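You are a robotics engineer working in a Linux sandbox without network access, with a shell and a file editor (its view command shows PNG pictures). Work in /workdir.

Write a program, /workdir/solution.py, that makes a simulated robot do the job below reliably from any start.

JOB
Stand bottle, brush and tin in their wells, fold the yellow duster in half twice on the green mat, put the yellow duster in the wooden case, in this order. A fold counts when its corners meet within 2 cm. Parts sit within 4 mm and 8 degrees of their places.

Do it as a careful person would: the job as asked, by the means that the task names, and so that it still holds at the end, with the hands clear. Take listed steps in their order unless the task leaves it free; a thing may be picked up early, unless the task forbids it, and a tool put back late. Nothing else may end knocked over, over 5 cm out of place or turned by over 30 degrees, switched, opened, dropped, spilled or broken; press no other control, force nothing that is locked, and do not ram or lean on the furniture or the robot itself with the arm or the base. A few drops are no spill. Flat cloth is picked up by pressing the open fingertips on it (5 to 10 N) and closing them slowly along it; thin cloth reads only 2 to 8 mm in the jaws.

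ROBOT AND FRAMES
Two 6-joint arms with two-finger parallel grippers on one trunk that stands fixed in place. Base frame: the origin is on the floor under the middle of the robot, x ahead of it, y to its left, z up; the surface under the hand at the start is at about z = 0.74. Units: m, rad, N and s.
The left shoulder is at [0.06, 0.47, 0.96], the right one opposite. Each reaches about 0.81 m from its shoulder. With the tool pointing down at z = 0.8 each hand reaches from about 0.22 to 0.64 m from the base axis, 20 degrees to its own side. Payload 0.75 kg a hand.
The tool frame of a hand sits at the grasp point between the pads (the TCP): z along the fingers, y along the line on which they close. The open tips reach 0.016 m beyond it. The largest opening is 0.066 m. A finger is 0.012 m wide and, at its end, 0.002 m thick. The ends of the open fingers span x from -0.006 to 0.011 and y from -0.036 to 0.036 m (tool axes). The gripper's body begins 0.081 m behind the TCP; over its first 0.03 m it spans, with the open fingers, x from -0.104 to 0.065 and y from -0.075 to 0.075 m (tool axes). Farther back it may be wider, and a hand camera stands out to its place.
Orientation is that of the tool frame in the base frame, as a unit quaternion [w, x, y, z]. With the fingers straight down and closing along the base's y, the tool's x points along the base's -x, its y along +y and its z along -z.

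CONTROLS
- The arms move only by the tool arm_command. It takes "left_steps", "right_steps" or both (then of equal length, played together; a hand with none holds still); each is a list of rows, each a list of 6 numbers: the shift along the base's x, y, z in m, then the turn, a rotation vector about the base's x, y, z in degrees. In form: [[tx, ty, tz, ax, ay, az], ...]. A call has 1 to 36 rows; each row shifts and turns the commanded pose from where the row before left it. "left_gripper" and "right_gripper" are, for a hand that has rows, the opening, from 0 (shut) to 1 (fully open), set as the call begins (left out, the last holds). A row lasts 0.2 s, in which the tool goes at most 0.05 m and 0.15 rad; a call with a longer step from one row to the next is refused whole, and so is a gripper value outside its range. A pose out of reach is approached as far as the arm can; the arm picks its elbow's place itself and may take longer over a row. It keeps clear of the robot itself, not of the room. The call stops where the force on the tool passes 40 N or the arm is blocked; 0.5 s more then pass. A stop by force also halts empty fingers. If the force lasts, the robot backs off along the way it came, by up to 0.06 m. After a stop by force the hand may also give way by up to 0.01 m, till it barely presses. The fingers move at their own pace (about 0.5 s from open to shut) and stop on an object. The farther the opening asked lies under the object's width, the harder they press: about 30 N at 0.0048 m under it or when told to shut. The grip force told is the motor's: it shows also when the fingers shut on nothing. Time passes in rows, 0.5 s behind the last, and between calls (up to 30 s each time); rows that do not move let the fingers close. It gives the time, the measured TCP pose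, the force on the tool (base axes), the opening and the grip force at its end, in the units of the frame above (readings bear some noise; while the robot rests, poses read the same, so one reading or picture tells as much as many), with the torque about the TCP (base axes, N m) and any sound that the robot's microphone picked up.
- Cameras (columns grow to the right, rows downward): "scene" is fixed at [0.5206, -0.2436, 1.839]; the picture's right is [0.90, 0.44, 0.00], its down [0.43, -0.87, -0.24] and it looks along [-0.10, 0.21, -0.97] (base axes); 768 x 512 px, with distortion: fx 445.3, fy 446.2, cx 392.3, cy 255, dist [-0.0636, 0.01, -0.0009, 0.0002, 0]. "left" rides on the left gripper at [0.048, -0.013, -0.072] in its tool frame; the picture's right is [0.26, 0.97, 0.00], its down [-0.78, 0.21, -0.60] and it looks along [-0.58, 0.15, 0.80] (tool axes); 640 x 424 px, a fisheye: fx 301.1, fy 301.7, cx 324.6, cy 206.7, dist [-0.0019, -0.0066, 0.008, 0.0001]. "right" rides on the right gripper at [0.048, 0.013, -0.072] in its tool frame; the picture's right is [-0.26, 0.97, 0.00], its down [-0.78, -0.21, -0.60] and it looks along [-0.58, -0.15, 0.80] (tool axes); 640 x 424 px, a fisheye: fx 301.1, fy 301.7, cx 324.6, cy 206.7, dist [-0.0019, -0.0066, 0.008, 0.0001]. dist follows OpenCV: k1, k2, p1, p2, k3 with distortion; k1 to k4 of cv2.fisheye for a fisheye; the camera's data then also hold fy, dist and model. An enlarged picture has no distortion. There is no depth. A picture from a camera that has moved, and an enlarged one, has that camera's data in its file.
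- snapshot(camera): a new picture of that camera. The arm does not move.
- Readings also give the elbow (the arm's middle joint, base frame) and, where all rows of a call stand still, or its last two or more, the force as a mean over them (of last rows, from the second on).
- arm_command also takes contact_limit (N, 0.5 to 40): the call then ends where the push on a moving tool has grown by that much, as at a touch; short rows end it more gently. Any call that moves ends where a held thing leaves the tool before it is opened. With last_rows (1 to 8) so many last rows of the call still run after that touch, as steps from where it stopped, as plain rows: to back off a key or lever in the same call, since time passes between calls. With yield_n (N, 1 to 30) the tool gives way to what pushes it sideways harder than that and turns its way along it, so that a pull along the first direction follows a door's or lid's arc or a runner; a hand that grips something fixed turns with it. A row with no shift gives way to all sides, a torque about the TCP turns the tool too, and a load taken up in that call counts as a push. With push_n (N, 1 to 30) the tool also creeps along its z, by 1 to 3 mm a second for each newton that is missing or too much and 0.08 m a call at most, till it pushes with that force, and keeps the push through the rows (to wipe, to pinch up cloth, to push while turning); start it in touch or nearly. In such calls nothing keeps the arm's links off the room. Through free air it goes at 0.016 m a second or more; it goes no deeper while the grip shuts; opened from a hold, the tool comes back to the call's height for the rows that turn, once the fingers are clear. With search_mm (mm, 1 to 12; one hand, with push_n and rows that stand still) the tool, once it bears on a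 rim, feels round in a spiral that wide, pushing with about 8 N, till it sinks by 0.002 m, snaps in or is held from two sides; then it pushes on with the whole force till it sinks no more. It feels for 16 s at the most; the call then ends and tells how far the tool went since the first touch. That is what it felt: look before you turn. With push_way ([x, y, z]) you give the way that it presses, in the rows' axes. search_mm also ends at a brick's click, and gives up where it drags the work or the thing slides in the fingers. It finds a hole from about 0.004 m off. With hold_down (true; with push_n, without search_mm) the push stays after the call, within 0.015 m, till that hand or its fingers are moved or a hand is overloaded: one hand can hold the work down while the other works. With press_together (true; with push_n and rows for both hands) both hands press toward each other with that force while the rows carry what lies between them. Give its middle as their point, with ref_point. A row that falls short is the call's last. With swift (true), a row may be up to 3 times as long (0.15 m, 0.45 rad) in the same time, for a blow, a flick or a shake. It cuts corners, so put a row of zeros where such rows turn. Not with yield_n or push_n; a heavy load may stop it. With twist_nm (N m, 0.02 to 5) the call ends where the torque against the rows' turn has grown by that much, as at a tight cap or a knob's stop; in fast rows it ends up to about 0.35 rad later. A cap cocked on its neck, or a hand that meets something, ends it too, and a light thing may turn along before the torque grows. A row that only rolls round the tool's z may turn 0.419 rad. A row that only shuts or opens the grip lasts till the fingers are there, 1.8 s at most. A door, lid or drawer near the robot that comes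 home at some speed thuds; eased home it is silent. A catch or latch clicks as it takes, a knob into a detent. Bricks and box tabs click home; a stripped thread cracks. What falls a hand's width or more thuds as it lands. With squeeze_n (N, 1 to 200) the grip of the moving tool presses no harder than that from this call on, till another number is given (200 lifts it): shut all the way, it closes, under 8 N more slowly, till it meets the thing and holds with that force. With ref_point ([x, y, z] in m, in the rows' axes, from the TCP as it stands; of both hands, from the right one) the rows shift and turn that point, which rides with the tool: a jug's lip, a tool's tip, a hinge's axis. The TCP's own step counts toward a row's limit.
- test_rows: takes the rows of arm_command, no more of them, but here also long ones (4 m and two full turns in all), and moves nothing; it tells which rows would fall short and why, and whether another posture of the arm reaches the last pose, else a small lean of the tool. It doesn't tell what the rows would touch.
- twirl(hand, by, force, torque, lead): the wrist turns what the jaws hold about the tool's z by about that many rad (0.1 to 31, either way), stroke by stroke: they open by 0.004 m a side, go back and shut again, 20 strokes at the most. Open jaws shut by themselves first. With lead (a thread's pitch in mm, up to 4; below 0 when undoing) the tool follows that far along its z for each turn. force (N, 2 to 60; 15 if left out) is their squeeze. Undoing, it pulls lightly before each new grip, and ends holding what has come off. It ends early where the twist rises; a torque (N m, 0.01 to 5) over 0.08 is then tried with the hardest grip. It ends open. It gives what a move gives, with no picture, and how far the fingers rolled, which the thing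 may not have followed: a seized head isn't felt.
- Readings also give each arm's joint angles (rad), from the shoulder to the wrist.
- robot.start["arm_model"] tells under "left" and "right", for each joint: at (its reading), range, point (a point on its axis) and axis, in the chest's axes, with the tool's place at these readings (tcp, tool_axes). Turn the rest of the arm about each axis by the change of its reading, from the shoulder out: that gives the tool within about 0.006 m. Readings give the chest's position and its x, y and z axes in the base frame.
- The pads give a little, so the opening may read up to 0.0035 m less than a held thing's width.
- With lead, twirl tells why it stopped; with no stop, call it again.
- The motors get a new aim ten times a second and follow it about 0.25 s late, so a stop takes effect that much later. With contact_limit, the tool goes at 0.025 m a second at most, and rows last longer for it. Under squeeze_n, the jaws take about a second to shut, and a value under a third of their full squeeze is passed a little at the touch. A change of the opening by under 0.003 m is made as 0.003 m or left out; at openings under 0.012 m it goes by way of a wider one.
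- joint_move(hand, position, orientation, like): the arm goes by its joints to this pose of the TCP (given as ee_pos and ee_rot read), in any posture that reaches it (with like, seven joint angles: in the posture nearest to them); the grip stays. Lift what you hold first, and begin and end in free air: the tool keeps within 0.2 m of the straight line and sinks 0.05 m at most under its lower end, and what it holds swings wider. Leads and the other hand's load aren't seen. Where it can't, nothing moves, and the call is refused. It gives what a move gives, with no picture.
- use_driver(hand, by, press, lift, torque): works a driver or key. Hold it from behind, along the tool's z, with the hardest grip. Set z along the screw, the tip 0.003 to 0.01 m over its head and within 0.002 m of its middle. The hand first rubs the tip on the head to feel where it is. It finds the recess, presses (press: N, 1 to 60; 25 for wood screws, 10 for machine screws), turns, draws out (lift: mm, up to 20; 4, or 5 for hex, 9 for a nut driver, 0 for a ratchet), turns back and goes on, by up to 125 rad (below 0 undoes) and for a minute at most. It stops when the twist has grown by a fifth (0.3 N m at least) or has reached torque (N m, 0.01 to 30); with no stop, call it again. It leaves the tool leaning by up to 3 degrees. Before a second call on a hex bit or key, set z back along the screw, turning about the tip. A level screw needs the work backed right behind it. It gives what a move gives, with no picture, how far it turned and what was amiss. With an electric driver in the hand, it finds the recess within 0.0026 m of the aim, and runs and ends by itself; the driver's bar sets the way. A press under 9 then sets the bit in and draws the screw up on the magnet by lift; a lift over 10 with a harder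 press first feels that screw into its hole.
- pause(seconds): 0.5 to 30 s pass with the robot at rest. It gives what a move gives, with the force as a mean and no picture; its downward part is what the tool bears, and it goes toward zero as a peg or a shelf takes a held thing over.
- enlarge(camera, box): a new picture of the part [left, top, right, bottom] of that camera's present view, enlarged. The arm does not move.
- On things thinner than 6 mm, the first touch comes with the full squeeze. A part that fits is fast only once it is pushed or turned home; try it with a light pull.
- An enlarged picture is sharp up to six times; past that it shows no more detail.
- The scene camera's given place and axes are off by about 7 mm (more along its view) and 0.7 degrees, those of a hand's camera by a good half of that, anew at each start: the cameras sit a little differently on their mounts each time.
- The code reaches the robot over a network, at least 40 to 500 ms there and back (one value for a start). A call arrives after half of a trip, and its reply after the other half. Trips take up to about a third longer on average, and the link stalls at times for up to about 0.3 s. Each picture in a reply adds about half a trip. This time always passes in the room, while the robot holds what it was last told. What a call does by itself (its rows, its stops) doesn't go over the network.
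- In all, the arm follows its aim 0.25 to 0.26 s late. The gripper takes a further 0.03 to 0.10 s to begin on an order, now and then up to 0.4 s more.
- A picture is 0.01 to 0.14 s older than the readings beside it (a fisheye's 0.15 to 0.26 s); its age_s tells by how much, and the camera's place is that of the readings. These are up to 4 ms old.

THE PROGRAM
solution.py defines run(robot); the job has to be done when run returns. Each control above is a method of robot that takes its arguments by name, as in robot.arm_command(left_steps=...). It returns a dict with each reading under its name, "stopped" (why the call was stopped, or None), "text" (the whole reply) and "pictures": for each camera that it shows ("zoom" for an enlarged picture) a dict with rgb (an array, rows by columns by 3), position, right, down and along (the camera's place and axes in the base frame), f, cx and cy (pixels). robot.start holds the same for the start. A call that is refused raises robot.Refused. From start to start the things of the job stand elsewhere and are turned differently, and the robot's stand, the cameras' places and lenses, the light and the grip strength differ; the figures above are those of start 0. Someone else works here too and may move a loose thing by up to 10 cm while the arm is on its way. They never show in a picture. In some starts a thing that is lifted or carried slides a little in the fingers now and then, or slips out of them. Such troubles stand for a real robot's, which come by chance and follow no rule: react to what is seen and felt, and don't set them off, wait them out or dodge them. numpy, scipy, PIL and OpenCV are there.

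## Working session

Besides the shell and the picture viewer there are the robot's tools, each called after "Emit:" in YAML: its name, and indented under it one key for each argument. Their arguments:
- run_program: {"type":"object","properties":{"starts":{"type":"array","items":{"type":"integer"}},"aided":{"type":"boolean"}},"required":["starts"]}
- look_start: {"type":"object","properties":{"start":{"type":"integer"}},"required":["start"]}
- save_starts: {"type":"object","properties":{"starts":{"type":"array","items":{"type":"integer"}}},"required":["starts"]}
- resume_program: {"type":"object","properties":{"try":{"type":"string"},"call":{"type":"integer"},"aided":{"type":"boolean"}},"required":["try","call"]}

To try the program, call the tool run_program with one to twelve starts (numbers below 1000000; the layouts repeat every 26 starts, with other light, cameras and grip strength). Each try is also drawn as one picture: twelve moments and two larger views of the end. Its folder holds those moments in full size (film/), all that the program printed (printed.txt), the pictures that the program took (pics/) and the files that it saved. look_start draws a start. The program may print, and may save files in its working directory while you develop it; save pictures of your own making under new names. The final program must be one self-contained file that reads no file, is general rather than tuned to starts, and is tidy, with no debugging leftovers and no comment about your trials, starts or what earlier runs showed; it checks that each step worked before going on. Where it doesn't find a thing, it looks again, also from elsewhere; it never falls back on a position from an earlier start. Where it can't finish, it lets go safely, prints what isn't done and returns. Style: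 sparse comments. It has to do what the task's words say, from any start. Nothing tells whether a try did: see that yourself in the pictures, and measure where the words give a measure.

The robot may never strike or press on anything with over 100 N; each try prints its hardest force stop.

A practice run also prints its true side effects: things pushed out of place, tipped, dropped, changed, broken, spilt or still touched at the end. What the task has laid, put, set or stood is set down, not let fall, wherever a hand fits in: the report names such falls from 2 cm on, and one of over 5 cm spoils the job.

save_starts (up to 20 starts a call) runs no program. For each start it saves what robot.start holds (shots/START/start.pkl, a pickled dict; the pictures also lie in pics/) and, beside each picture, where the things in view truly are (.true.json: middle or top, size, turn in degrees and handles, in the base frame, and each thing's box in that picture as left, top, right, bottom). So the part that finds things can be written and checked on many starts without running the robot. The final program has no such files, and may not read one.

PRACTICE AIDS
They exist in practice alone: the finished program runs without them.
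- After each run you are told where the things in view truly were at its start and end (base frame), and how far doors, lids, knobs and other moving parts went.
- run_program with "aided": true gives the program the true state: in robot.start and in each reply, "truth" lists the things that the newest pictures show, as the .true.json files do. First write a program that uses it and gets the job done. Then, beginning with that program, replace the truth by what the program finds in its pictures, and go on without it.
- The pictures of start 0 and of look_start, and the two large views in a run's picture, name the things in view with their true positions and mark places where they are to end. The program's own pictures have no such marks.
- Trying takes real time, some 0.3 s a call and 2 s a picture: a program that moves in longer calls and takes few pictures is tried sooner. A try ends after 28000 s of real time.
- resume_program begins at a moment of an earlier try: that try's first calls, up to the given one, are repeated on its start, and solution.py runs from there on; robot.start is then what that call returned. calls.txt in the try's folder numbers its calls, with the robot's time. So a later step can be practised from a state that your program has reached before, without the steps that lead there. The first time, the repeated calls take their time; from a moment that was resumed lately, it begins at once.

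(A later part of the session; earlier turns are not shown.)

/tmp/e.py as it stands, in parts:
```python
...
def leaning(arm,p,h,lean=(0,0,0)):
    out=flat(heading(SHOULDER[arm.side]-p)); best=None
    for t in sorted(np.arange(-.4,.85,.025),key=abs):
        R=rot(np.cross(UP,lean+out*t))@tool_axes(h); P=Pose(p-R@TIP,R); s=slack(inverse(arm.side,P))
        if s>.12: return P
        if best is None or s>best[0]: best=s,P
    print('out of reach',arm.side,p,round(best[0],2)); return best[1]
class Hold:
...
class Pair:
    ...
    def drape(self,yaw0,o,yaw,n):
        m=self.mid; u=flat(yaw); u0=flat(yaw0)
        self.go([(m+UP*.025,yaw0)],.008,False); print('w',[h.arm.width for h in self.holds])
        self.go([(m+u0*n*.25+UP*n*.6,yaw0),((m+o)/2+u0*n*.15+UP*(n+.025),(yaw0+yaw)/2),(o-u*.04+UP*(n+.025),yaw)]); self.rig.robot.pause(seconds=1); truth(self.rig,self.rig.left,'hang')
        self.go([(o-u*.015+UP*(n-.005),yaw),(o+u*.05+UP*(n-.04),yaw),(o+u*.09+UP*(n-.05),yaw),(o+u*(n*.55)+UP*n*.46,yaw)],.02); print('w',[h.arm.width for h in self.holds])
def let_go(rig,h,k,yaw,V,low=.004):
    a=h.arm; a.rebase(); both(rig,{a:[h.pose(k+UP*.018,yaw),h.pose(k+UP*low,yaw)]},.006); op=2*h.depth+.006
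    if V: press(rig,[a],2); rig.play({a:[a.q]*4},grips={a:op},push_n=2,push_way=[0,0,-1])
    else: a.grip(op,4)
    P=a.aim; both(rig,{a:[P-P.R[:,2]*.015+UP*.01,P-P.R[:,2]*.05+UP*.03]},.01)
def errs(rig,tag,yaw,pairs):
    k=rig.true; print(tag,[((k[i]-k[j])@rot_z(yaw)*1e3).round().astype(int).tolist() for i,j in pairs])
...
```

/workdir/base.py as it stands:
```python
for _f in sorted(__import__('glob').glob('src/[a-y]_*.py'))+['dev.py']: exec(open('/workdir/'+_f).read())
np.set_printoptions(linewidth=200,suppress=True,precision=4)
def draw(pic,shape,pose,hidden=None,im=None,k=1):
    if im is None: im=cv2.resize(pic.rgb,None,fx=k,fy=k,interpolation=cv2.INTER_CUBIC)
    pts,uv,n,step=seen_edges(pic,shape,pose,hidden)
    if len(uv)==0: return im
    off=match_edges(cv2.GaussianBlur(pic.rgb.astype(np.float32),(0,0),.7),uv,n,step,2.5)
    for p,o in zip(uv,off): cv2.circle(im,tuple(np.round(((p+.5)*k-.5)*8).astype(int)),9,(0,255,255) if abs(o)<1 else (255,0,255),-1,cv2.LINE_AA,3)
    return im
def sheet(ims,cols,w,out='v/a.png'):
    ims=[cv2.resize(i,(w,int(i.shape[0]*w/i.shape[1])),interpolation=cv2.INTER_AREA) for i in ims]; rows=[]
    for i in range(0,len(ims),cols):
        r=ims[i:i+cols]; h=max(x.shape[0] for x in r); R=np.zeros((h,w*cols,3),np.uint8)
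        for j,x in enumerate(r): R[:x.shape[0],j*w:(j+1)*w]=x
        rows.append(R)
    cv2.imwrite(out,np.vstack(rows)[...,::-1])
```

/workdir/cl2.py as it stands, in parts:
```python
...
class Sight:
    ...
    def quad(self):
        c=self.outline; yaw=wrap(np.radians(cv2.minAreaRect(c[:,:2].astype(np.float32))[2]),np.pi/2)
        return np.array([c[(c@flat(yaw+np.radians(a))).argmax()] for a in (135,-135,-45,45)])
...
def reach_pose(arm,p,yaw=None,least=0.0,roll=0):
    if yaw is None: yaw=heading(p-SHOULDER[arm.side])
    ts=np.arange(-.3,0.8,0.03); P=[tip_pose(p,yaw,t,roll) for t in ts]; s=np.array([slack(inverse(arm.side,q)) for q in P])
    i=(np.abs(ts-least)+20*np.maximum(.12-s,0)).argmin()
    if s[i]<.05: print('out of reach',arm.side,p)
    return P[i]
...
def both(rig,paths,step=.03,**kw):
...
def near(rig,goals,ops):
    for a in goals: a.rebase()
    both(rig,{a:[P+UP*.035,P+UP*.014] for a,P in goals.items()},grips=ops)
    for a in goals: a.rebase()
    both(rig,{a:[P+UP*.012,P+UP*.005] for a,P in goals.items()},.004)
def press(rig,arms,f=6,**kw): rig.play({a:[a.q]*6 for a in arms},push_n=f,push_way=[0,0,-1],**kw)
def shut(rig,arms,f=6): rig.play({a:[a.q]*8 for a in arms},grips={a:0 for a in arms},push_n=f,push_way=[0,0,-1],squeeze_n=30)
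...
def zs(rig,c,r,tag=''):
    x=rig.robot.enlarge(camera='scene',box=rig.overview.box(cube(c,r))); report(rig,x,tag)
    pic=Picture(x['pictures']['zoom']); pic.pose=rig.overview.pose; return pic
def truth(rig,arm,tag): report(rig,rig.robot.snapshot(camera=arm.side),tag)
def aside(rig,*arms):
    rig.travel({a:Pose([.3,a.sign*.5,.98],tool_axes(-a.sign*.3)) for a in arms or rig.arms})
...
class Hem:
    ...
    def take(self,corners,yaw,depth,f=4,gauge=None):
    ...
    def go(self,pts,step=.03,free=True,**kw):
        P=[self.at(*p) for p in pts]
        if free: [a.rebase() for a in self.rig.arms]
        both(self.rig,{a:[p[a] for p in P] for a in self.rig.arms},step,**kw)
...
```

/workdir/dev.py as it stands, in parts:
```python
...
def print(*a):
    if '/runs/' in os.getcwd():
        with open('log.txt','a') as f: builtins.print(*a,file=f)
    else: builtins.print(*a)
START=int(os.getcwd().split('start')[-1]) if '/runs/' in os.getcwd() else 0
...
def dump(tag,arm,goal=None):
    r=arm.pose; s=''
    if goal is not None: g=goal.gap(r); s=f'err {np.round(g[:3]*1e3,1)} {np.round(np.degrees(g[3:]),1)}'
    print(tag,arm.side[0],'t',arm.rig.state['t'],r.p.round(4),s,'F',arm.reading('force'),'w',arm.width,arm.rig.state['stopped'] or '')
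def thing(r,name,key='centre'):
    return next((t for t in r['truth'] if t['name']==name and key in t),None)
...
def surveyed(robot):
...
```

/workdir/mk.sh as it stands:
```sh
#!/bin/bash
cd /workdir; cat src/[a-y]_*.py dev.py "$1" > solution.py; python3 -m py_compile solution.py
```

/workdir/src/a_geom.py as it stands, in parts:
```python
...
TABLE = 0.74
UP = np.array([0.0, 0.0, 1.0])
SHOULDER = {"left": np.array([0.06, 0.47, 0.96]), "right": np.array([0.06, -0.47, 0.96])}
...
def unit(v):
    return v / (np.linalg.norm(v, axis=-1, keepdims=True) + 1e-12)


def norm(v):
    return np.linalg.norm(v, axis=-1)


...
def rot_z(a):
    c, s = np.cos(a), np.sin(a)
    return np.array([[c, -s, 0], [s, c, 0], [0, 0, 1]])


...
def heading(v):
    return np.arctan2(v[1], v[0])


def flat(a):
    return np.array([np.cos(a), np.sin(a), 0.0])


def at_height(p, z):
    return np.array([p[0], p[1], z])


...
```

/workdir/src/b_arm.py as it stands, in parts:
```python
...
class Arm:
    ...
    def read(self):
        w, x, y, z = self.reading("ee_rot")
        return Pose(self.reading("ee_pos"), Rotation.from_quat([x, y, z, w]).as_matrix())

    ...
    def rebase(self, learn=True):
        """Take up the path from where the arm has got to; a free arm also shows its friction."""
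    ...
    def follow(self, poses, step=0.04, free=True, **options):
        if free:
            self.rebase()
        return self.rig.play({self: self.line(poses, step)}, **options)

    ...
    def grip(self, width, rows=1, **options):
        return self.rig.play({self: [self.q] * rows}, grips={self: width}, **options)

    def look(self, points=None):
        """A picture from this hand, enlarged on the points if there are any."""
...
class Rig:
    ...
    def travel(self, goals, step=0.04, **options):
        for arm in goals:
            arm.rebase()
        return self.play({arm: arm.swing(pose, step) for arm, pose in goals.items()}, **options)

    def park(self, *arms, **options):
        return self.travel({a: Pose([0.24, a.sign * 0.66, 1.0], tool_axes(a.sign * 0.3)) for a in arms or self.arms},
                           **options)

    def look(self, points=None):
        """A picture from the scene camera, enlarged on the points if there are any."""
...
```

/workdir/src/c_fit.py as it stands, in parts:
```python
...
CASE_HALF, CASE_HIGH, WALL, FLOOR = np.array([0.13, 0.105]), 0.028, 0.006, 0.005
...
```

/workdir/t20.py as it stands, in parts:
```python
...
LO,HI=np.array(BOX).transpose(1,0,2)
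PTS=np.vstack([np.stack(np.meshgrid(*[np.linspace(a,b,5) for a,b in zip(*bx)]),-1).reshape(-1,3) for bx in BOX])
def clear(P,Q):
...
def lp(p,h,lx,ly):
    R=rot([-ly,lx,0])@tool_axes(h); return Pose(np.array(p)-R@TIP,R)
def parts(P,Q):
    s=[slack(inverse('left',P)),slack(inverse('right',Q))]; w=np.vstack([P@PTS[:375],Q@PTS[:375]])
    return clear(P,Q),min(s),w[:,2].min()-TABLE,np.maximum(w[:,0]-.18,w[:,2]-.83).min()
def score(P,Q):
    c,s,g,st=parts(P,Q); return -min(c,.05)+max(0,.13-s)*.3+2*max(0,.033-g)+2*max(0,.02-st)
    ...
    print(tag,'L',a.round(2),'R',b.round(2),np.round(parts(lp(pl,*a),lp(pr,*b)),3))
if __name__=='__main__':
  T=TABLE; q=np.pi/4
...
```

View /workdir/v/a.png

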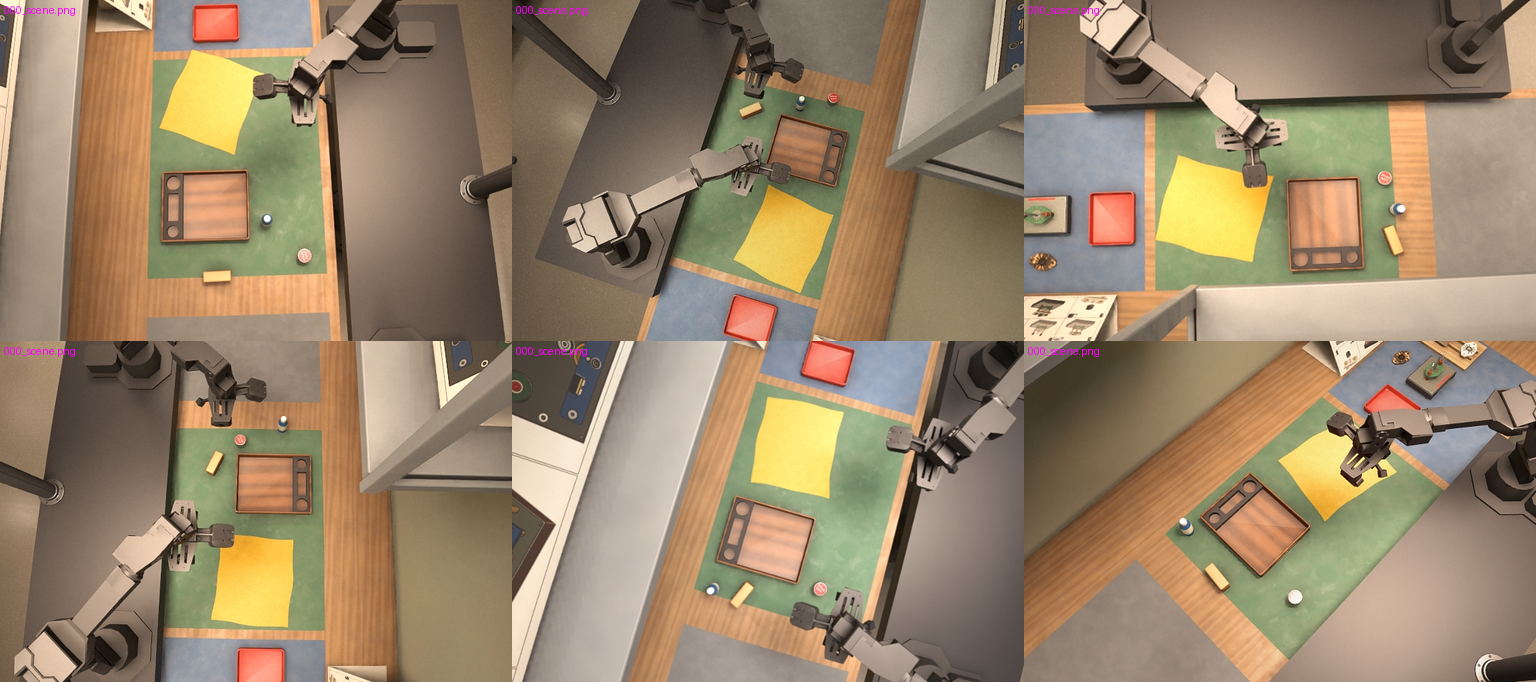

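```bash
cd /workdir && cat > t23.py <<'E'
import sys
src=open('t20.py').read().split("if __name__")[0].replace('np.linspace(a,b,5)','np.linspace(a,b,4)').replace('PTS[:375]','PTS[:192]'); exec(src)
def cem(f,x0,sd,it=28,n=70):
    rng=np.random.default_rng(0); m=np.array(x0,float); sd=np.array(sd,float); best=(f(m),m)
    for i in range(it):
        xs=m+sd*rng.standard_normal((n,len(m))); fs=np.array([f(x) for x in xs]); o=fs.argsort()
        if fs[o[0]]<best[0]: best=(fs[o[0]],xs[o[0]])
        e=xs[o[:12]]; sd=.7*sd+.3*np.sqrt(((e-m)**2).mean(0)); m=e.mean(0)
    return best
def case(tag,S0,va,far,hl,hr):
    v=flat(va); s=flat(va+np.pi/2); S0=np.r_[S0,TABLE]; i=.016
    a=S0+(s+v)*i; b=S0+s*(.289-i)+v*i
    h0,h1=va+np.pi/4,va-np.pi/4
    if not far: a,b,h0,h1=b,a,h1,h0
    h0+=hl; h1+=hl; w=v*(.126-2*i)
    def poses(x):
        L=[np.r_[h0,-flat(h0)[:2]*x[0]],np.r_[h0,x[1:3]],np.r_[(h0+h1)/2,x[3:5]],np.r_[h1,x[5:7]]]
        R=[np.r_[x[7],-flat(x[7])[:2]*x[8]],np.r_[x[7],x[9:11]],x[11:14],x[14:17]]
        m=(a+b)/2+UP*.125; P=[a,a+UP*.015,m,b+UP*.01]
        out=[(lp(a,*L[0]),lp(a+w+UP*.015,*R[1])),(None,lp(a+w,*R[0]))]
        for k,t in ((1,0),(1,.5),(2,0),(2,.5),(2,1)):
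            mix=lambda Z:Z[k]*(1-t)+Z[k+1]*t
            out.append((lp(mix(P),*mix(L)),lp(mix(P)+w,*mix(R))))
        return out,L,R
    far_l=lp([.3,.4,.9],0,0,0)
    def f(x):
        o,L,R=poses(x); sc=[score(p or far_l,q) for p,q in o]
        return np.mean(sc)+max(sc)+.002*sum((z[1:]**2).sum() for z in L+R)+.004*((R[1][0]-R[2][0])**2+(R[2][0]-R[3][0])**2)
    r=cem(f,[.2,-.2,.2,-.2,.2,-.2,.2,hr,.2,0,-.3,hr,0,-.3,hr,0,-.3],[.25]*7+[.5,.25,.25,.25,.5,.25,.25,.5,.25,.25])
    o,L,R=poses(r[1]); print(tag,round(r[0],3),'\n L',np.round(L,2).tolist(),'\n R',np.round(R,2).tolist(),'\n',np.round([parts(p or far_l,q) for p,q in o],3).T[:3].tolist(),flush=True)
q=np.pi/4
if sys.argv[1]=='0':
    for hr in (-q,q): case(f'far {hr:.1f}',[.275,-.07],-q,True,0,hr)
else:
    for hr in (-q,q): case(f'near {hr:.1f}',[.275,-.07],-q,False,0,hr)
E
(timeout 550 python3 t23.py 0 > /tmp/o0 & timeout 550 python3 t23.py 1 > /tmp/o1; wait); cat /tmp/o0 /tmp/o1
```

```text
Traceback (most recent call last):
  File "/workdir/t23.py", line 35, in <module>
    for hr in (-q,q): case(f'near {hr:.1f}',[.275,-.07],-q,False,0,hr)
                      ~~~~^^^^^^^^^^^^^^^^^^^^^^^^^^^^^^^^^^^^^^^^^^^^
  File "/workdir/t23.py", line 30, in case
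    o,L,R=poses(r[1]); print(tag,round(r[0],3),'\n L',np.round(L,2).tolist(),'\n R',np.round(R,2).tolist(),'\n',np.round([parts(p or far_l,q) for p,q in o],3).T[:3].tolist(),flush=True)
                       ~~~~~^^^^^^^^^^^^^^^^^^^^^^^^^^^^^^^^^^^^^^^^^^^^^^^^^^^^^^^^^^^^^^^^^^^^^^^^^^^^^^^^^^^^^^^^^^^^^^^^^^^^^^^^^^^^^^^^^^^^^^^^^^^^^^^^^^^^^^^^^^^^^^^^^^^^^^^^^^^^^
TypeError: print() got an unexpected keyword argument 'flush'
Traceback (most recent call last):
  File "/workdir/t23.py", line 33, in <module>
    for hr in (-q,q): case(f'far {hr:.1f}',[.275,-.07],-q,True,0,hr)
                      ~~~~^^^^^^^^^^^^^^^^^^^^^^^^^^^^^^^^^^^^^^^^^^
  File "/workdir/t23.py", line 30, in case
    o,L,R=poses(r[1]); print(tag,round(r[0],3),'\n L',np.round(L,2).tolist(),'\n R',np.round(R,2).tolist(),'\n',np.round([parts(p or far_l,q) for p,q in o],3).T[:3].tolist(),flush=True)
                       ~~~~~^^^^^^^^^^^^^^^^^^^^^^^^^^^^^^^^^^^^^^^^^^^^^^^^^^^^^^^^^^^^^^^^^^^^^^^^^^^^^^^^^^^^^^^^^^^^^^^^^^^^^^^^^^^^^^^^^^^^^^^^^^^^^^^^^^^^^^^^^^^^^^^^^^^^^^^^^^^^^
TypeError: print() got an unexpected keyword argument 'flush'
```

```bash
cd /workdir && sed -i 's/,flush=True//' t23.py; (timeout 550 python3 t23.py 0 > /tmp/o0 & timeout 550 python3 t23.py 1 > /tmp/o1; wait); cat /tmp/o0 /tmp/o1
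```

```text
far -0.8 -0.075 
 L [[0.0, -0.31, -0.0], [0.0, -0.19, 0.35], [-0.79, 0.05, 0.31], [-1.57, -0.12, 0.7]] 
 R [[0.37, -0.08, -0.03], [0.37, 0.4, -0.58], [0.11, 0.23, -1.19], [-0.46, -0.39, -0.64]] 
 [[0.037, 0.391, 0.049, 0.063, 0.063, 0.052, 0.046], [0.204, 0.43, 0.311, 0.51, 0.445, 0.354, 0.131], [0.035, 0.075, 0.035, 0.063, 0.085, 0.064, 0.028]]
far 0.8 -0.073 
 L [[0.0, -0.35, -0.0], [0.0, -0.26, 0.33], [-0.79, -0.05, 0.49], [-1.57, -0.05, 0.7]] 
 R [[0.48, -0.08, -0.04], [0.48, 0.46, -0.56], [0.52, -0.28, -1.16], [0.15, -0.37, -0.62]] 
 [[0.039, 0.392, 0.054, 0.06, 0.066, 0.06, 0.048], [0.211, 0.417, 0.304, 0.316, 0.483, 0.161, 0.111], [0.033, 0.075, 0.033, 0.07, 0.087, 0.059, 0.03]]
near -0.8 0.04 
 L [[-1.57, -0.0, 0.64], [-1.57, 0.01, 0.71], [-0.79, -0.31, 0.53], [0.0, 0.11, 0.65]] 
 R [[-0.9, -0.03, 0.04], [-0.9, -0.4, -0.57], [-1.29, 0.33, -0.53], [-1.23, 0.23, -0.37]] 
 [[0.041, 0.296, 0.051, 0.053, 0.068, 0.055, 0.047], [0.135, -0.253, 0.135, 0.219, 0.132, 0.162, 0.25], [0.029, 0.078, 0.035, 0.096, 0.138, 0.094, 0.037]]
near 0.8 -0.052 
 L [[-1.57, -0.0, 0.66], [-1.57, 0.03, 0.7], [-0.79, -0.25, 0.32], [0.0, 0.03, 0.66]] 
 R [[0.74, -0.49, -0.45], [0.74, -0.33, -0.75], [1.07, 0.51, -1.16], [0.75, 0.02, -0.6]] 
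 [[0.041, 0.304, 0.052, 0.063, 0.075, 0.064, 0.047], [0.129, 0.08, 0.129, 0.272, 0.303, 0.249, 0.141], [0.026, 0.026, 0.026, 0.063, 0.078, 0.062, 0.039]]
```

```bash
cd /workdir && sed -i 's/+.004\*((R\[1\]\[0\]-R\[2\]\[0\])/+.2*max(0,abs(R[1][0]-hr)-.2)+.2*max(0,abs(R[3][0]-hr)-.3)+.004*((R[1][0]-R[2][0])/; s/for hr in (-q,q): case(f.far.*/case("far",[.275,-.07],-q,True,0,-q)/; s/for hr in (-q,q): case(f.near.*/case("far30",[.275,-.08],-.55,True,0,-.55)/' t23.py; (timeout 550 python3 t23.py 0 > /tmp/o0 & timeout 550 python3 t23.py 1 > /tmp/o1; wait); cat /tmp/o0 /tmp/o1
```

```text
far -0.064 
 L [[0.0, -0.33, -0.0], [0.0, -0.16, 0.44], [-0.79, -0.25, 0.28], [-1.57, -0.15, 0.73]] 
 R [[-0.78, -0.18, 0.17], [-0.78, 0.29, -0.5], [-1.3, 0.51, -0.88], [-1.0, -0.43, -0.54]] 
 [[0.027, 0.366, 0.054, 0.059, 0.073, 0.06, 0.06], [0.207, 0.566, 0.184, 0.338, 0.318, 0.188, 0.13], [0.035, 0.064, 0.035, 0.06, 0.08, 0.068, 0.028]]
far30 -0.036 
 L [[0.24, -0.25, -0.06], [0.24, -0.33, 0.39], [-0.55, -0.85, -0.02], [-1.34, -0.67, 0.42]] 
 R [[-0.69, -0.29, 0.24], [-0.69, 0.44, -0.38], [-0.35, 0.04, -0.91], [-0.79, -0.45, -0.6]] 
 [[0.02, 0.339, 0.064, 0.066, 0.065, 0.053, 0.041], [0.104, 0.509, 0.174, 0.445, 0.529, 0.227, 0.085], [0.036, 0.053, 0.036, 0.081, 0.117, 0.077, 0.023]]
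```

```bash
cd /workdir && cat > cl4.py <<'E'
def slide(rig,case,goal):
    L=rig.left; way=case.R.T@unit(goal-case.p); best=None
    for w in (way,-way):
        p=w/np.abs(w[:2]/(CASE_HALF-WALL/2)).max()
        side=0 if abs(p[0])>CASE_HALF[0]-WALL else 1
        p[1-side]=np.clip(p[1-side],*[(-.105,.045),(-.08,.08)][1-side])
        d=norm(case@p-SHOULDER['left'])
        if best is None or d<best[0]: best=d,p,side
    _,p,side=best; h=case.yaw+[-np.pi/2,0][side]; p=case@p+UP*.013
    P=reach_pose(L,p,h); rig.travel({L:P+UP*.1},grips={L:.035}); L.follow([P+UP*.03,P],.02); L.grip(0,4); dump('wall',L,P)
    L.follow([reach_pose(L,p+(goal-case.p)*t,h) for t in np.linspace(0,1,5)[1:]],.015,free=False); L.grip(.03,3); L.follow([L.aim+UP*.1],free=False)
def keyed(keys,t):
    k=np.array(keys,float); return np.array([np.interp(t,np.linspace(0,1,len(k)),c) for c in k.T])
def lean_pose(arm,p,key,dy=0): return leaning(arm,p,key[0]+dy,rot_z(dy)@np.r_[key[1:],0])
def open_up(rig,a,op):
    a.grip(op,4); P=a.aim; both(rig,{a:[P-P.R[:,2]*.015+UP*.01,P-P.R[:,2]*.05+UP*.03]},.01)
def fold1(rig,d=.022):
    L,R=rig.arms; q=np.pi/4
    A,B,C,D=k=Sight(zs(rig,[.5,-.15,TABLE],[.3,.35,0],'')).quad(); gauge=(k-rig.true).mean(0)*[1,1,0]
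    T=lambda i: at_height(rig.true[i].reshape(-1,3).mean(0)+gauge,TABLE)
    yaw=heading(D-A+C-B); H=[Hold(L,A,-q,-q,[-.1,.1],d),Hold(R,B,q,q,[-.1,-.1],d)]; take(rig,H,yaw,.15)
    P=Pair(rig,H,yaw); y=-q; o=np.array([.377,.032,TABLE]); P.drape(yaw,o,y,.253-d*.7); zs(rig,o+flat(y)*.06,[.2,.2,.05],'')
    m=T([2,3]); y=heading(np.cross(T(3)-T(2),UP)); u=flat(y)
    P.go([(m+u*.09+UP*.09,y),(m+u*.025+UP*.04,y)],.015); truth(rig,L,''); R.look()
    P.go([(T([2,3])+UP*.02,y)],.01)
    for h,i in zip(H,(3,2)): let_go(rig,h,T(i),y,0)
    aside(rig); s=Sight(zs(rig,o+flat(y)*.06,[.18,.18,0],'FOLD1'),low=(.17,-.6),high=(.8,.19)); errs(rig,'e1',y,[(0,3),(1,2)])
    c=s.outline; k=np.array([c[(c@flat(y+np.radians(a))).argmax()] for a in (135,-135,-45,45)])
    return k,T
E
cat > e14.py <<'E'
def run(robot):
    rig,case=surveyed(robot); L,R=rig.arms; q=np.pi/4
    V=[2,8,10,3,13,22,28,34,36,29,39,48].index(START); twist=V%3>0; hang=V%2; print('variant',twist,hang)
    home=np.array([.46,.31,TABLE]); slide(rig,case,home); rig.park(); x=thing(robot.snapshot(camera='scene'),'wooden case'); print(x)
    (S1,S0,F0,F1),T=fold1(rig); s=unit(S1-S0+F1-F0); v=np.cross(s,UP); dy=heading(v)+q; d=.022; print('strip',S0,dy)
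    KL=[(0,-.18,.42),(-.79,-.15,.33),(-1.57,-.15,.68)]; KR=[(-.78,.29,-.5),(-.9,.3,-.8),(-.95,-.42,-.55)]
    if not twist: KL=[(0,-.18,.42),(0,-.15,.4),(-.2,-.3,.6)]
    pr=F0+s*.027-v*.016; P=reach_pose(R,pr,dy-q,0); rig.travel({R:P+UP*.05},grips={R:.066}); near(rig,{R:P},{}); press(rig,[R],5); shut(rig,[R],5)
    both(rig,{R:[lean_pose(R,pr+UP*.015,KR[0],dy)]},.008)
    h=Hold(L,S0,q,q,[0,0],d); take(rig,[h],heading(v),.31); pl=h.corner+unit(s+v)*d
    both(rig,{L:[lean_pose(L,pl+UP*.015,KL[0],dy)]},.008); print('w',L.width,R.width)
    el=T([0,3])+unit(v-s)*d; er=F1-s*.02-v*.02
    def at(t,a,b): return a+(b-a)*(1-np.cos(t*np.pi))/2+UP*(.015+.095*np.sin(t*np.pi))
    ts=np.linspace(0,1,9)[1:]; [a.rebase() for a in rig.arms]
    both(rig,{L:[lean_pose(L,at(t,pl,el),keyed(KL,t),dy) for t in ts],R:[lean_pose(R,at(t,pr,er),keyed(KR,t),dy) for t in ts]},.015)
    print('w',L.width,R.width); dump('end',L,L.aim); dump('end',R,R.aim)
    open_up(rig,R,.04); aside(rig,R); truth(rig,L,'held'); el=T([0,3])+unit(v-s)*d
    L.rebase(); both(rig,{L:[lean_pose(L,el+UP*.012,np.array(KL[2])*[1,.4,.4],dy),lean_pose(L,el+UP*.005,np.array(KL[2])*[1,.4,.4],dy)]},.006); open_up(rig,L,.05); aside(rig,L)
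    zs(rig,S1+unit(v-s)*.09,[.12,.12,0],'FOLD2'); errs(rig,'e2',heading(s),[(0,3),(1,3),(2,3)])
    h=Hold(L,T([0,1,2,3]),-q,-q,[0,0],.024); take(rig,[h],heading(v),.1); P=Pair(rig,[h],heading(v),0); g=flat(-q); y0=heading(v)
    o=at_height(x['centre'],TABLE+.005)+[-.105,.08,0] if x else home+[-.105,.08,0]; n=.17
    P.go([(P.mid+UP*.02,y0)],.008,False); print('w',L.width)
    if hang: P.go([(P.mid+flat(y0-q)*.04+UP*.12,y0),(P.mid+UP*(n+.05),y0),(o+g*(n+.02)+UP*(n+.05),0),(o+g*n+UP*n,0),(o+g*(n-.07)+UP*(n-.04),0),(o+g*.02+UP*.04,0)],.02)
    else: P.go([(P.mid+UP*.06,y0),(o+g*.17+UP*.08,0),(o+g*.06+UP*.06,0),(o+g*.02+UP*.035,0)],.02)
    let_go(rig,h,o,0,0,.006); rig.park(); zs(rig,o+g*.08,[.13,.13,0],'CASE')
E
cat cl2.py cl3.py cl4.py e14.py > /tmp/e.py && ./mk.sh /tmp/e.py
```

```text
(no output)
```

Emit:
run_program:
  starts: [2,8,10,3,13,22,28,36,29]
  aided: true

```text
start 2: the program ran to its end; ended at 149 s after 71 calls; force stops 0; side effects: none; picture: runs/021_start2/film.png
truly, at the start (base frame, m): fluid bottle middle [0.62, 0.411, 0.782], turned -1.0 degrees; record brush middle [0.516, 0.405, 0.759], turned -2.0 degrees; putty tin middle [0.314, 0.382, 0.757], turned -145.0 degrees; yellow duster middle [0.555, -0.097, 0.74], its own corners [[0.384, 0.004, 0.741], [0.474, -0.271, 0.741], [0.717, -0.196, 0.741], [0.627, 0.078, 0.743]], 100% lying open; green mat top [0.435, 0.07, 0.74], turned 90.0 degrees; wooden case top [0.496, 0.21, 0.745], turned -90.0 degrees
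truly, at the end (base frame, m): fluid bottle middle [0.62, 0.411, 0.782], turned -1.0 degrees; record brush middle [0.504, 0.429, 0.759], turned -1.0 degrees; putty tin middle [0.308, 0.384, 0.757], turned -138.0 degrees; yellow duster middle [0.394, 0.293, 0.761], its own corners [[0.395, 0.168, 0.754], [0.363, 0.377, 0.771], [0.376, 0.381, 0.756], [0.413, 0.169, 0.766]], 29% lying open; green mat top [0.435, 0.07, 0.74], turned 90.0 degrees; wooden case top [0.428, 0.309, 0.745], turned -91.0 degrees; switch spacer middle [0.475, -0.632, 0.807], turned -90.0 degrees; green wafer middle [0.475, -0.6, 0.795], turned -90.0 degrees; switch spacer middle [0.475, -0.568, 0.807], turned -90.0 degrees; switch spacer middle [0.475, -0.568, 0.783], turned -90.0 degrees; selector base middle [0.475, -0.6, 0.8], turned -90.0 degrees; new wafer middle [0.45, -0.795, 0.765], turned -90.0 degrees; scale plate middle [0.545, -0.795, 0.764], turned -90.0 degrees; parking board middle [0.55, -0.795, 0.751], turned -90.0 degrees; scrap tray middle [0.49, -0.4, 0.752], turned -90.0 degrees

start 8: the program ran to its end; ended at 155 s after 73 calls; force stops 4, the hardest at 56 N; side effects: none; picture: runs/021_start8/film.png
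truly, at the start (base frame, m): fluid bottle middle [0.702, 0.256, 0.782], turned 22.0 degrees; record brush middle [0.578, 0.409, 0.759], turned -168.0 degrees; putty tin middle [0.467, 0.426, 0.757], turned 88.0 degrees; yellow duster middle [0.501, -0.119, 0.74], its own corners [[0.337, -0.006, 0.741], [0.408, -0.287, 0.741], [0.655, -0.23, 0.741], [0.584, 0.051, 0.743]], 100% lying open; green mat top [0.435, 0.07, 0.74], turned 90.0 degrees; wooden case top [0.496, 0.21, 0.745], turned -90.0 degrees; wooden case middle [0.525, 0.21, 0.755], turned -90.0 degrees
truly, at the end (base frame, m): fluid bottle middle [0.702, 0.256, 0.782], turned 22.0 degrees; record brush middle [0.576, 0.419, 0.759], turned 178.0 degrees; putty tin middle [0.467, 0.428, 0.757], turned 89.0 degrees; yellow duster middle [0.374, 0.38, 0.769], its own corners [[0.41, 0.342, 0.746], [0.371, 0.351, 0.755], [0.348, 0.365, 0.777], [0.354, 0.416, 0.758]], 16% lying open; green mat top [0.435, 0.07, 0.74], turned 90.0 degrees; wooden case top [0.432, 0.304, 0.745], turned -92.0 degrees; switch spacer middle [0.475, -0.632, 0.807], turned -90.0 degrees; switch spacer middle [0.475, -0.568, 0.807], turned -90.0 degrees; green wafer middle [0.475, -0.6, 0.795], turned -90.0 degrees; switch spacer middle [0.475, -0.632, 0.783], turned -90.0 degrees; switch spacer middle [0.475, -0.568, 0.783], turned -90.0 degrees; selector base middle [0.475, -0.6, 0.8], turned -90.0 degrees; new wafer middle [0.45, -0.795, 0.765], turned -90.0 degrees; scale plate middle [0.545, -0.795, 0.764], turned -90.0 degrees; parking board middle [0.55, -0.795, 0.751], turned -90.0 degrees; scrap tray middle [0.49, -0.4, 0.752], turned -90.0 degrees

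start 10: the program ran to its end; ended at 156 s after 71 calls; force stops 1, the hardest at 40 N; side effects: none; picture: runs/021_start10/film.png
truly, at the start (base frame, m): fluid bottle middle [0.644, 0.43, 0.782], turned 54.0 degrees; record brush middle [0.479, 0.422, 0.759], turned 15.0 degrees; putty tin middle [0.575, 0.385, 0.757], turned -39.0 degrees; yellow duster middle [0.55, -0.104, 0.74], its own corners [[0.44, 0.063, 0.741], [0.401, -0.224, 0.741], [0.651, -0.264, 0.741], [0.691, 0.022, 0.743]], 100% lying open; green mat top [0.435, 0.07, 0.74], turned 90.0 degrees; wooden case top [0.496, 0.21, 0.745], turned -90.0 degrees; wooden case middle [0.525, 0.21, 0.755], turned -90.0 degrees
truly, at the end (base frame, m): fluid bottle middle [0.644, 0.43, 0.782], turned 54.0 degrees; record brush middle [0.479, 0.426, 0.759], turned 9.0 degrees; putty tin middle [0.566, 0.422, 0.757], turned -78.0 degrees; yellow duster middle [0.406, 0.314, 0.757], its own corners [[0.357, 0.368, 0.747], [0.399, 0.31, 0.756], [0.394, 0.407, 0.783], [0.4, 0.201, 0.763]], 27% lying open; green mat top [0.435, 0.07, 0.74], turned 90.0 degrees; wooden case top [0.431, 0.3, 0.745], turned -91.0 degrees; switch spacer middle [0.475, -0.632, 0.807], turned -90.0 degrees; green wafer middle [0.475, -0.6, 0.795], turned -90.0 degrees; switch spacer middle [0.475, -0.568, 0.807], turned -90.0 degrees; switch spacer middle [0.475, -0.568, 0.783], turned -90.0 degrees; new wafer middle [0.45, -0.795, 0.765], turned -90.0 degrees; selector base middle [0.475, -0.6, 0.8], turned -90.0 degrees; scale plate middle [0.545, -0.795, 0.764], turned -90.0 degrees; parking board middle [0.55, -0.795, 0.751], turned -90.0 degrees; scrap tray middle [0.49, -0.4, 0.752], turned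 -90.0 degrees

start 3: the program ran to its end; ended at 164 s after 72 calls; force stops 0; side effects: none; picture: runs/021_start3/film.png
truly, at the start (base frame, m): fluid bottle middle [0.598, 0.371, 0.782], turned 158.0 degrees; record brush middle [0.685, 0.352, 0.759], turned 141.0 degrees; putty tin middle [0.308, 0.308, 0.757], turned 151.0 degrees; yellow duster middle [0.498, -0.175, 0.74], its own corners [[0.372, -0.02, 0.741], [0.362, -0.309, 0.741], [0.615, -0.323, 0.741], [0.625, -0.035, 0.743]], 100% lying open; green mat top [0.435, 0.02, 0.74], turned 90.0 degrees; wooden case top [0.496, 0.16, 0.745], turned -90.0 degrees
truly, at the end (base frame, m): fluid bottle middle [0.587, 0.426, 0.782], turned 108.0 degrees; record brush middle [0.685, 0.352, 0.759], turned 141.0 degrees; putty tin middle [0.308, 0.308, 0.757], turned 151.0 degrees; yellow duster middle [0.409, 0.325, 0.754], its own corners [[0.444, 0.198, 0.786], [0.379, 0.355, 0.781], [0.403, 0.346, 0.772], [0.435, 0.221, 0.753]], 30% lying open; green mat top [0.435, 0.02, 0.74], turned 90.0 degrees; wooden case top [0.429, 0.304, 0.745], turned -90.0 degrees; switch spacer middle [0.475, -0.682, 0.807], turned -90.0 degrees; switch spacer middle [0.475, -0.618, 0.807], turned -90.0 degrees; green wafer middle [0.475, -0.65, 0.795], turned -90.0 degrees; switch spacer middle [0.475, -0.618, 0.783], turned -90.0 degrees; selector base middle [0.475, -0.65, 0.8], turned -90.0 degrees; new wafer middle [0.45, -0.845, 0.765], turned -90.0 degrees; scrap tray middle [0.49, -0.45, 0.752], turned -90.0 degrees; scale plate middle [0.545, -0.845, 0.764], turned -90.0 degrees; parking board middle [0.55, -0.845, 0.751], turned -90.0 degrees

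start 13: the program ran to its end; ended at 180 s after 71 calls; force stops 1, the hardest at 41 N; side effects: none; picture: runs/021_start13/film.png
truly, at the start (base frame, m): fluid bottle middle [0.661, 0.303, 0.782], turned -94.0 degrees; record brush middle [0.467, 0.367, 0.759], turned -27.0 degrees; putty tin middle [0.346, 0.286, 0.757], turned -169.0 degrees; yellow duster middle [0.499, -0.167, 0.74], its own corners [[0.367, -0.018, 0.741], [0.369, -0.307, 0.741], [0.622, -0.31, 0.741], [0.62, -0.021, 0.743]], 100% lying open; green mat top [0.435, 0.02, 0.74], turned 90.0 degrees; wooden case top [0.496, 0.16, 0.745], turned -90.0 degrees; wooden case middle [0.525, 0.16, 0.755], turned -90.0 degrees
truly, at the end (base frame, m): fluid bottle middle [0.661, 0.303, 0.782], turned -94.0 degrees; record brush middle [0.439, 0.45, 0.759], turned -27.0 degrees; putty tin middle [0.308, 0.3, 0.757], turned -125.0 degrees; yellow duster middle [0.402, 0.319, 0.755], its own corners [[0.403, 0.187, 0.787], [0.375, 0.389, 0.779], [0.391, 0.351, 0.77], [0.359, 0.22, 0.746]], 33% lying open; green mat top [0.435, 0.02, 0.74], turned 90.0 degrees; wooden case top [0.429, 0.305, 0.745], turned -90.0 degrees; switch spacer middle [0.475, -0.682, 0.807], turned -90.0 degrees; switch spacer middle [0.475, -0.618, 0.807], turned -90.0 degrees; green wafer middle [0.475, -0.65, 0.795], turned -90.0 degrees; switch spacer middle [0.475, -0.618, 0.783], turned -90.0 degrees; selector base middle [0.475, -0.65, 0.8], turned -90.0 degrees; new wafer middle [0.45, -0.845, 0.765], turned -90.0 degrees; scrap tray middle [0.49, -0.45, 0.752], turned -90.0 degrees; scale plate middle [0.545, -0.845, 0.764], turned -90.0 degrees; parking board middle [0.55, -0.845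, 0.751], turned -90.0 degrees

start 22: the program ran to its end; ended at 155 s after 72 calls; force stops 0; side effects: none; picture: runs/021_start22/film.png
truly, at the start (base frame, m): fluid bottle middle [0.701, 0.239, 0.782], turned -169.0 degrees; record brush middle [0.372, 0.361, 0.759], turned 133.0 degrees; putty tin middle [0.455, 0.34, 0.757], turned 44.0 degrees; yellow duster middle [0.549, -0.145, 0.74], its own corners [[0.435, 0.018, 0.741], [0.403, -0.27, 0.741], [0.655, -0.303, 0.741], [0.686, -0.015, 0.743]], 100% lying open; green mat top [0.435, 0.02, 0.74], turned 90.0 degrees; wooden case top [0.496, 0.16, 0.745], turned -90.0 degrees; wooden case middle [0.525, 0.16, 0.755], turned -90.0 degrees
truly, at the end (base frame, m): fluid bottle middle [0.701, 0.239, 0.782], turned -169.0 degrees; record brush middle [0.337, 0.452, 0.759], turned 135.0 degrees; putty tin middle [0.425, 0.457, 0.757], turned 12.0 degrees; yellow duster middle [0.399, 0.343, 0.757], its own corners [[0.338, 0.392, 0.762], [0.365, 0.386, 0.781], [0.355, 0.365, 0.77], [0.352, 0.224, 0.748]], 23% lying open; green mat top [0.435, 0.02, 0.74], turned 90.0 degrees; wooden case top [0.432, 0.307, 0.745], turned -91.0 degrees; switch spacer middle [0.475, -0.682, 0.807], turned -90.0 degrees; switch spacer middle [0.475, -0.618, 0.807], turned -90.0 degrees; green wafer middle [0.475, -0.65, 0.795], turned -90.0 degrees; selector base middle [0.475, -0.65, 0.8], turned -90.0 degrees; new wafer middle [0.45, -0.845, 0.765], turned -90.0 degrees; scrap tray middle [0.49, -0.45, 0.752], turned -90.0 degrees; scale plate middle [0.545, -0.845, 0.764], turned -90.0 degrees; parking board middle [0.55, -0.845, 0.751], turned -90.0 degrees; burnt wafer middle [0.61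, -0.66, 0.743], turned -98.0 degrees

start 28: the program ran to its end; ended at 161 s after 71 calls; force stops 1, the hardest at 40 N; side effects: none; picture: runs/021_start28/film.png
truly, at the start (base frame, m): fluid bottle middle [0.62, 0.411, 0.782], turned -1.0 degrees; record brush middle [0.516, 0.405, 0.759], turned -2.0 degrees; putty tin middle [0.314, 0.382, 0.757], turned -145.0 degrees; yellow duster middle [0.555, -0.097, 0.74], its own corners [[0.384, 0.004, 0.741], [0.474, -0.27, 0.741], [0.717, -0.196, 0.741], [0.627, 0.078, 0.743]], 100% lying open; green mat top [0.435, 0.07, 0.74], turned 90.0 degrees; wooden case top [0.496, 0.21, 0.745], turned -90.0 degrees; wooden case middle [0.525, 0.21, 0.755], turned -90.0 degrees
truly, at the end (base frame, m): fluid bottle middle [0.62, 0.411, 0.782], turned -1.0 degrees; record brush middle [0.504, 0.427, 0.759], turned -1.0 degrees; putty tin middle [0.307, 0.385, 0.757], turned -136.0 degrees; yellow duster middle [0.404, 0.335, 0.754], its own corners [[0.408, 0.209, 0.761], [0.378, 0.382, 0.776], [0.395, 0.383, 0.762], [0.383, 0.246, 0.746]], 31% lying open; green mat top [0.435, 0.07, 0.74], turned 90.0 degrees; wooden case top [0.427, 0.308, 0.745], turned -91.0 degrees; switch spacer middle [0.475, -0.632, 0.807], turned -90.0 degrees; switch spacer middle [0.475, -0.568, 0.807], turned -90.0 degrees; green wafer middle [0.475, -0.6, 0.795], turned -90.0 degrees; switch spacer middle [0.475, -0.568, 0.783], turned -90.0 degrees; selector base middle [0.475, -0.6, 0.8], turned -90.0 degrees; new wafer middle [0.45, -0.795, 0.765], turned -90.0 degrees; scale plate middle [0.545, -0.795, 0.764], turned -90.0 degrees; parking board middle [0.55, -0.795, 0.751], turned -90.0 degrees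; scrap tray middle [0.49, -0.4, 0.752], turned -90.0 degrees; burnt wafer middle [0.61, -0.61, 0.743], turned -98.0 degrees

start 36: the program ran to its end; ended at 174 s after 71 calls; force stops 1, the hardest at 40 N; side effects: none; picture: runs/021_start36/film.png
truly, at the start (base frame, m): fluid bottle middle [0.644, 0.43, 0.782], turned 54.0 degrees; record brush middle [0.479, 0.422, 0.759], turned 15.0 degrees; putty tin middle [0.575, 0.385, 0.757], turned -39.0 degrees; yellow duster middle [0.55, -0.104, 0.74], its own corners [[0.44, 0.063, 0.741], [0.401, -0.224, 0.741], [0.651, -0.264, 0.741], [0.691, 0.022, 0.743]], 100% lying open; green mat top [0.435, 0.07, 0.74], turned 90.0 degrees; wooden case top [0.496, 0.21, 0.745], turned -90.0 degrees; wooden case middle [0.525, 0.21, 0.755], turned -90.0 degrees
truly, at the end (base frame, m): fluid bottle middle [0.644, 0.43, 0.782], turned 54.0 degrees; record brush middle [0.479, 0.427, 0.759], turned 8.0 degrees; putty tin middle [0.565, 0.424, 0.757], turned -82.0 degrees; yellow duster middle [0.413, 0.316, 0.758], its own corners [[0.347, 0.377, 0.754], [0.355, 0.364, 0.794], [0.349, 0.36, 0.769], [0.398, 0.17, 0.782]], 27% lying open; green mat top [0.435, 0.07, 0.74], turned 90.0 degrees; wooden case top [0.429, 0.301, 0.745], turned -91.0 degrees; green wafer middle [0.475, -0.6, 0.795], turned -90.0 degrees; switch spacer middle [0.475, -0.568, 0.807], turned -90.0 degrees; switch spacer middle [0.475, -0.568, 0.783], turned -90.0 degrees; new wafer middle [0.45, -0.795, 0.765], turned -90.0 degrees; selector base middle [0.475, -0.6, 0.8], turned -90.0 degrees; scale plate middle [0.545, -0.795, 0.764], turned -90.0 degrees; parking board middle [0.55, -0.795, 0.751], turned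 -90.0 degrees

start 29: the program ran to its end; ended at 161 s after 72 calls; force stops 0; side effects: none; picture: runs/021_start29/film.png
truly, at the start (base frame, m): fluid bottle middle [0.598, 0.371, 0.782], turned 158.0 degrees; record brush middle [0.685, 0.352, 0.759], turned 141.0 degrees; putty tin middle [0.308, 0.308, 0.757], turned 151.0 degrees; yellow duster middle [0.498, -0.175, 0.74], its own corners [[0.372, -0.02, 0.741], [0.362, -0.309, 0.741], [0.615, -0.323, 0.741], [0.625, -0.035, 0.743]], 100% lying open; green mat top [0.435, 0.02, 0.74], turned 90.0 degrees; wooden case top [0.496, 0.16, 0.745], turned -90.0 degrees
truly, at the end (base frame, m): fluid bottle middle [0.588, 0.422, 0.782], turned 108.0 degrees; record brush middle [0.685, 0.352, 0.759], turned 141.0 degrees; putty tin middle [0.304, 0.309, 0.757], turned 154.0 degrees; yellow duster middle [0.406, 0.321, 0.757], its own corners [[0.412, 0.173, 0.788], [0.37, 0.352, 0.76], [0.398, 0.347, 0.771], [0.418, 0.236, 0.752]], 31% lying open; green mat top [0.435, 0.02, 0.74], turned 90.0 degrees; wooden case top [0.425, 0.303, 0.745], turned -91.0 degrees; switch spacer middle [0.475, -0.682, 0.807], turned -90.0 degrees; switch spacer middle [0.475, -0.618, 0.807], turned -90.0 degrees; green wafer middle [0.475, -0.65, 0.795], turned -90.0 degrees; switch spacer middle [0.475, -0.618, 0.783], turned -90.0 degrees; selector base middle [0.475, -0.65, 0.8], turned -90.0 degrees; new wafer middle [0.45, -0.845, 0.765], turned -90.0 degrees; scrap tray middle [0.49, -0.45, 0.752], turned -90.0 degrees; scale plate middle [0.545, -0.845, 0.764], turned -90.0 degrees; parking board middle [0.55, -0.845, 0.751], turned -90.0 degrees
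```

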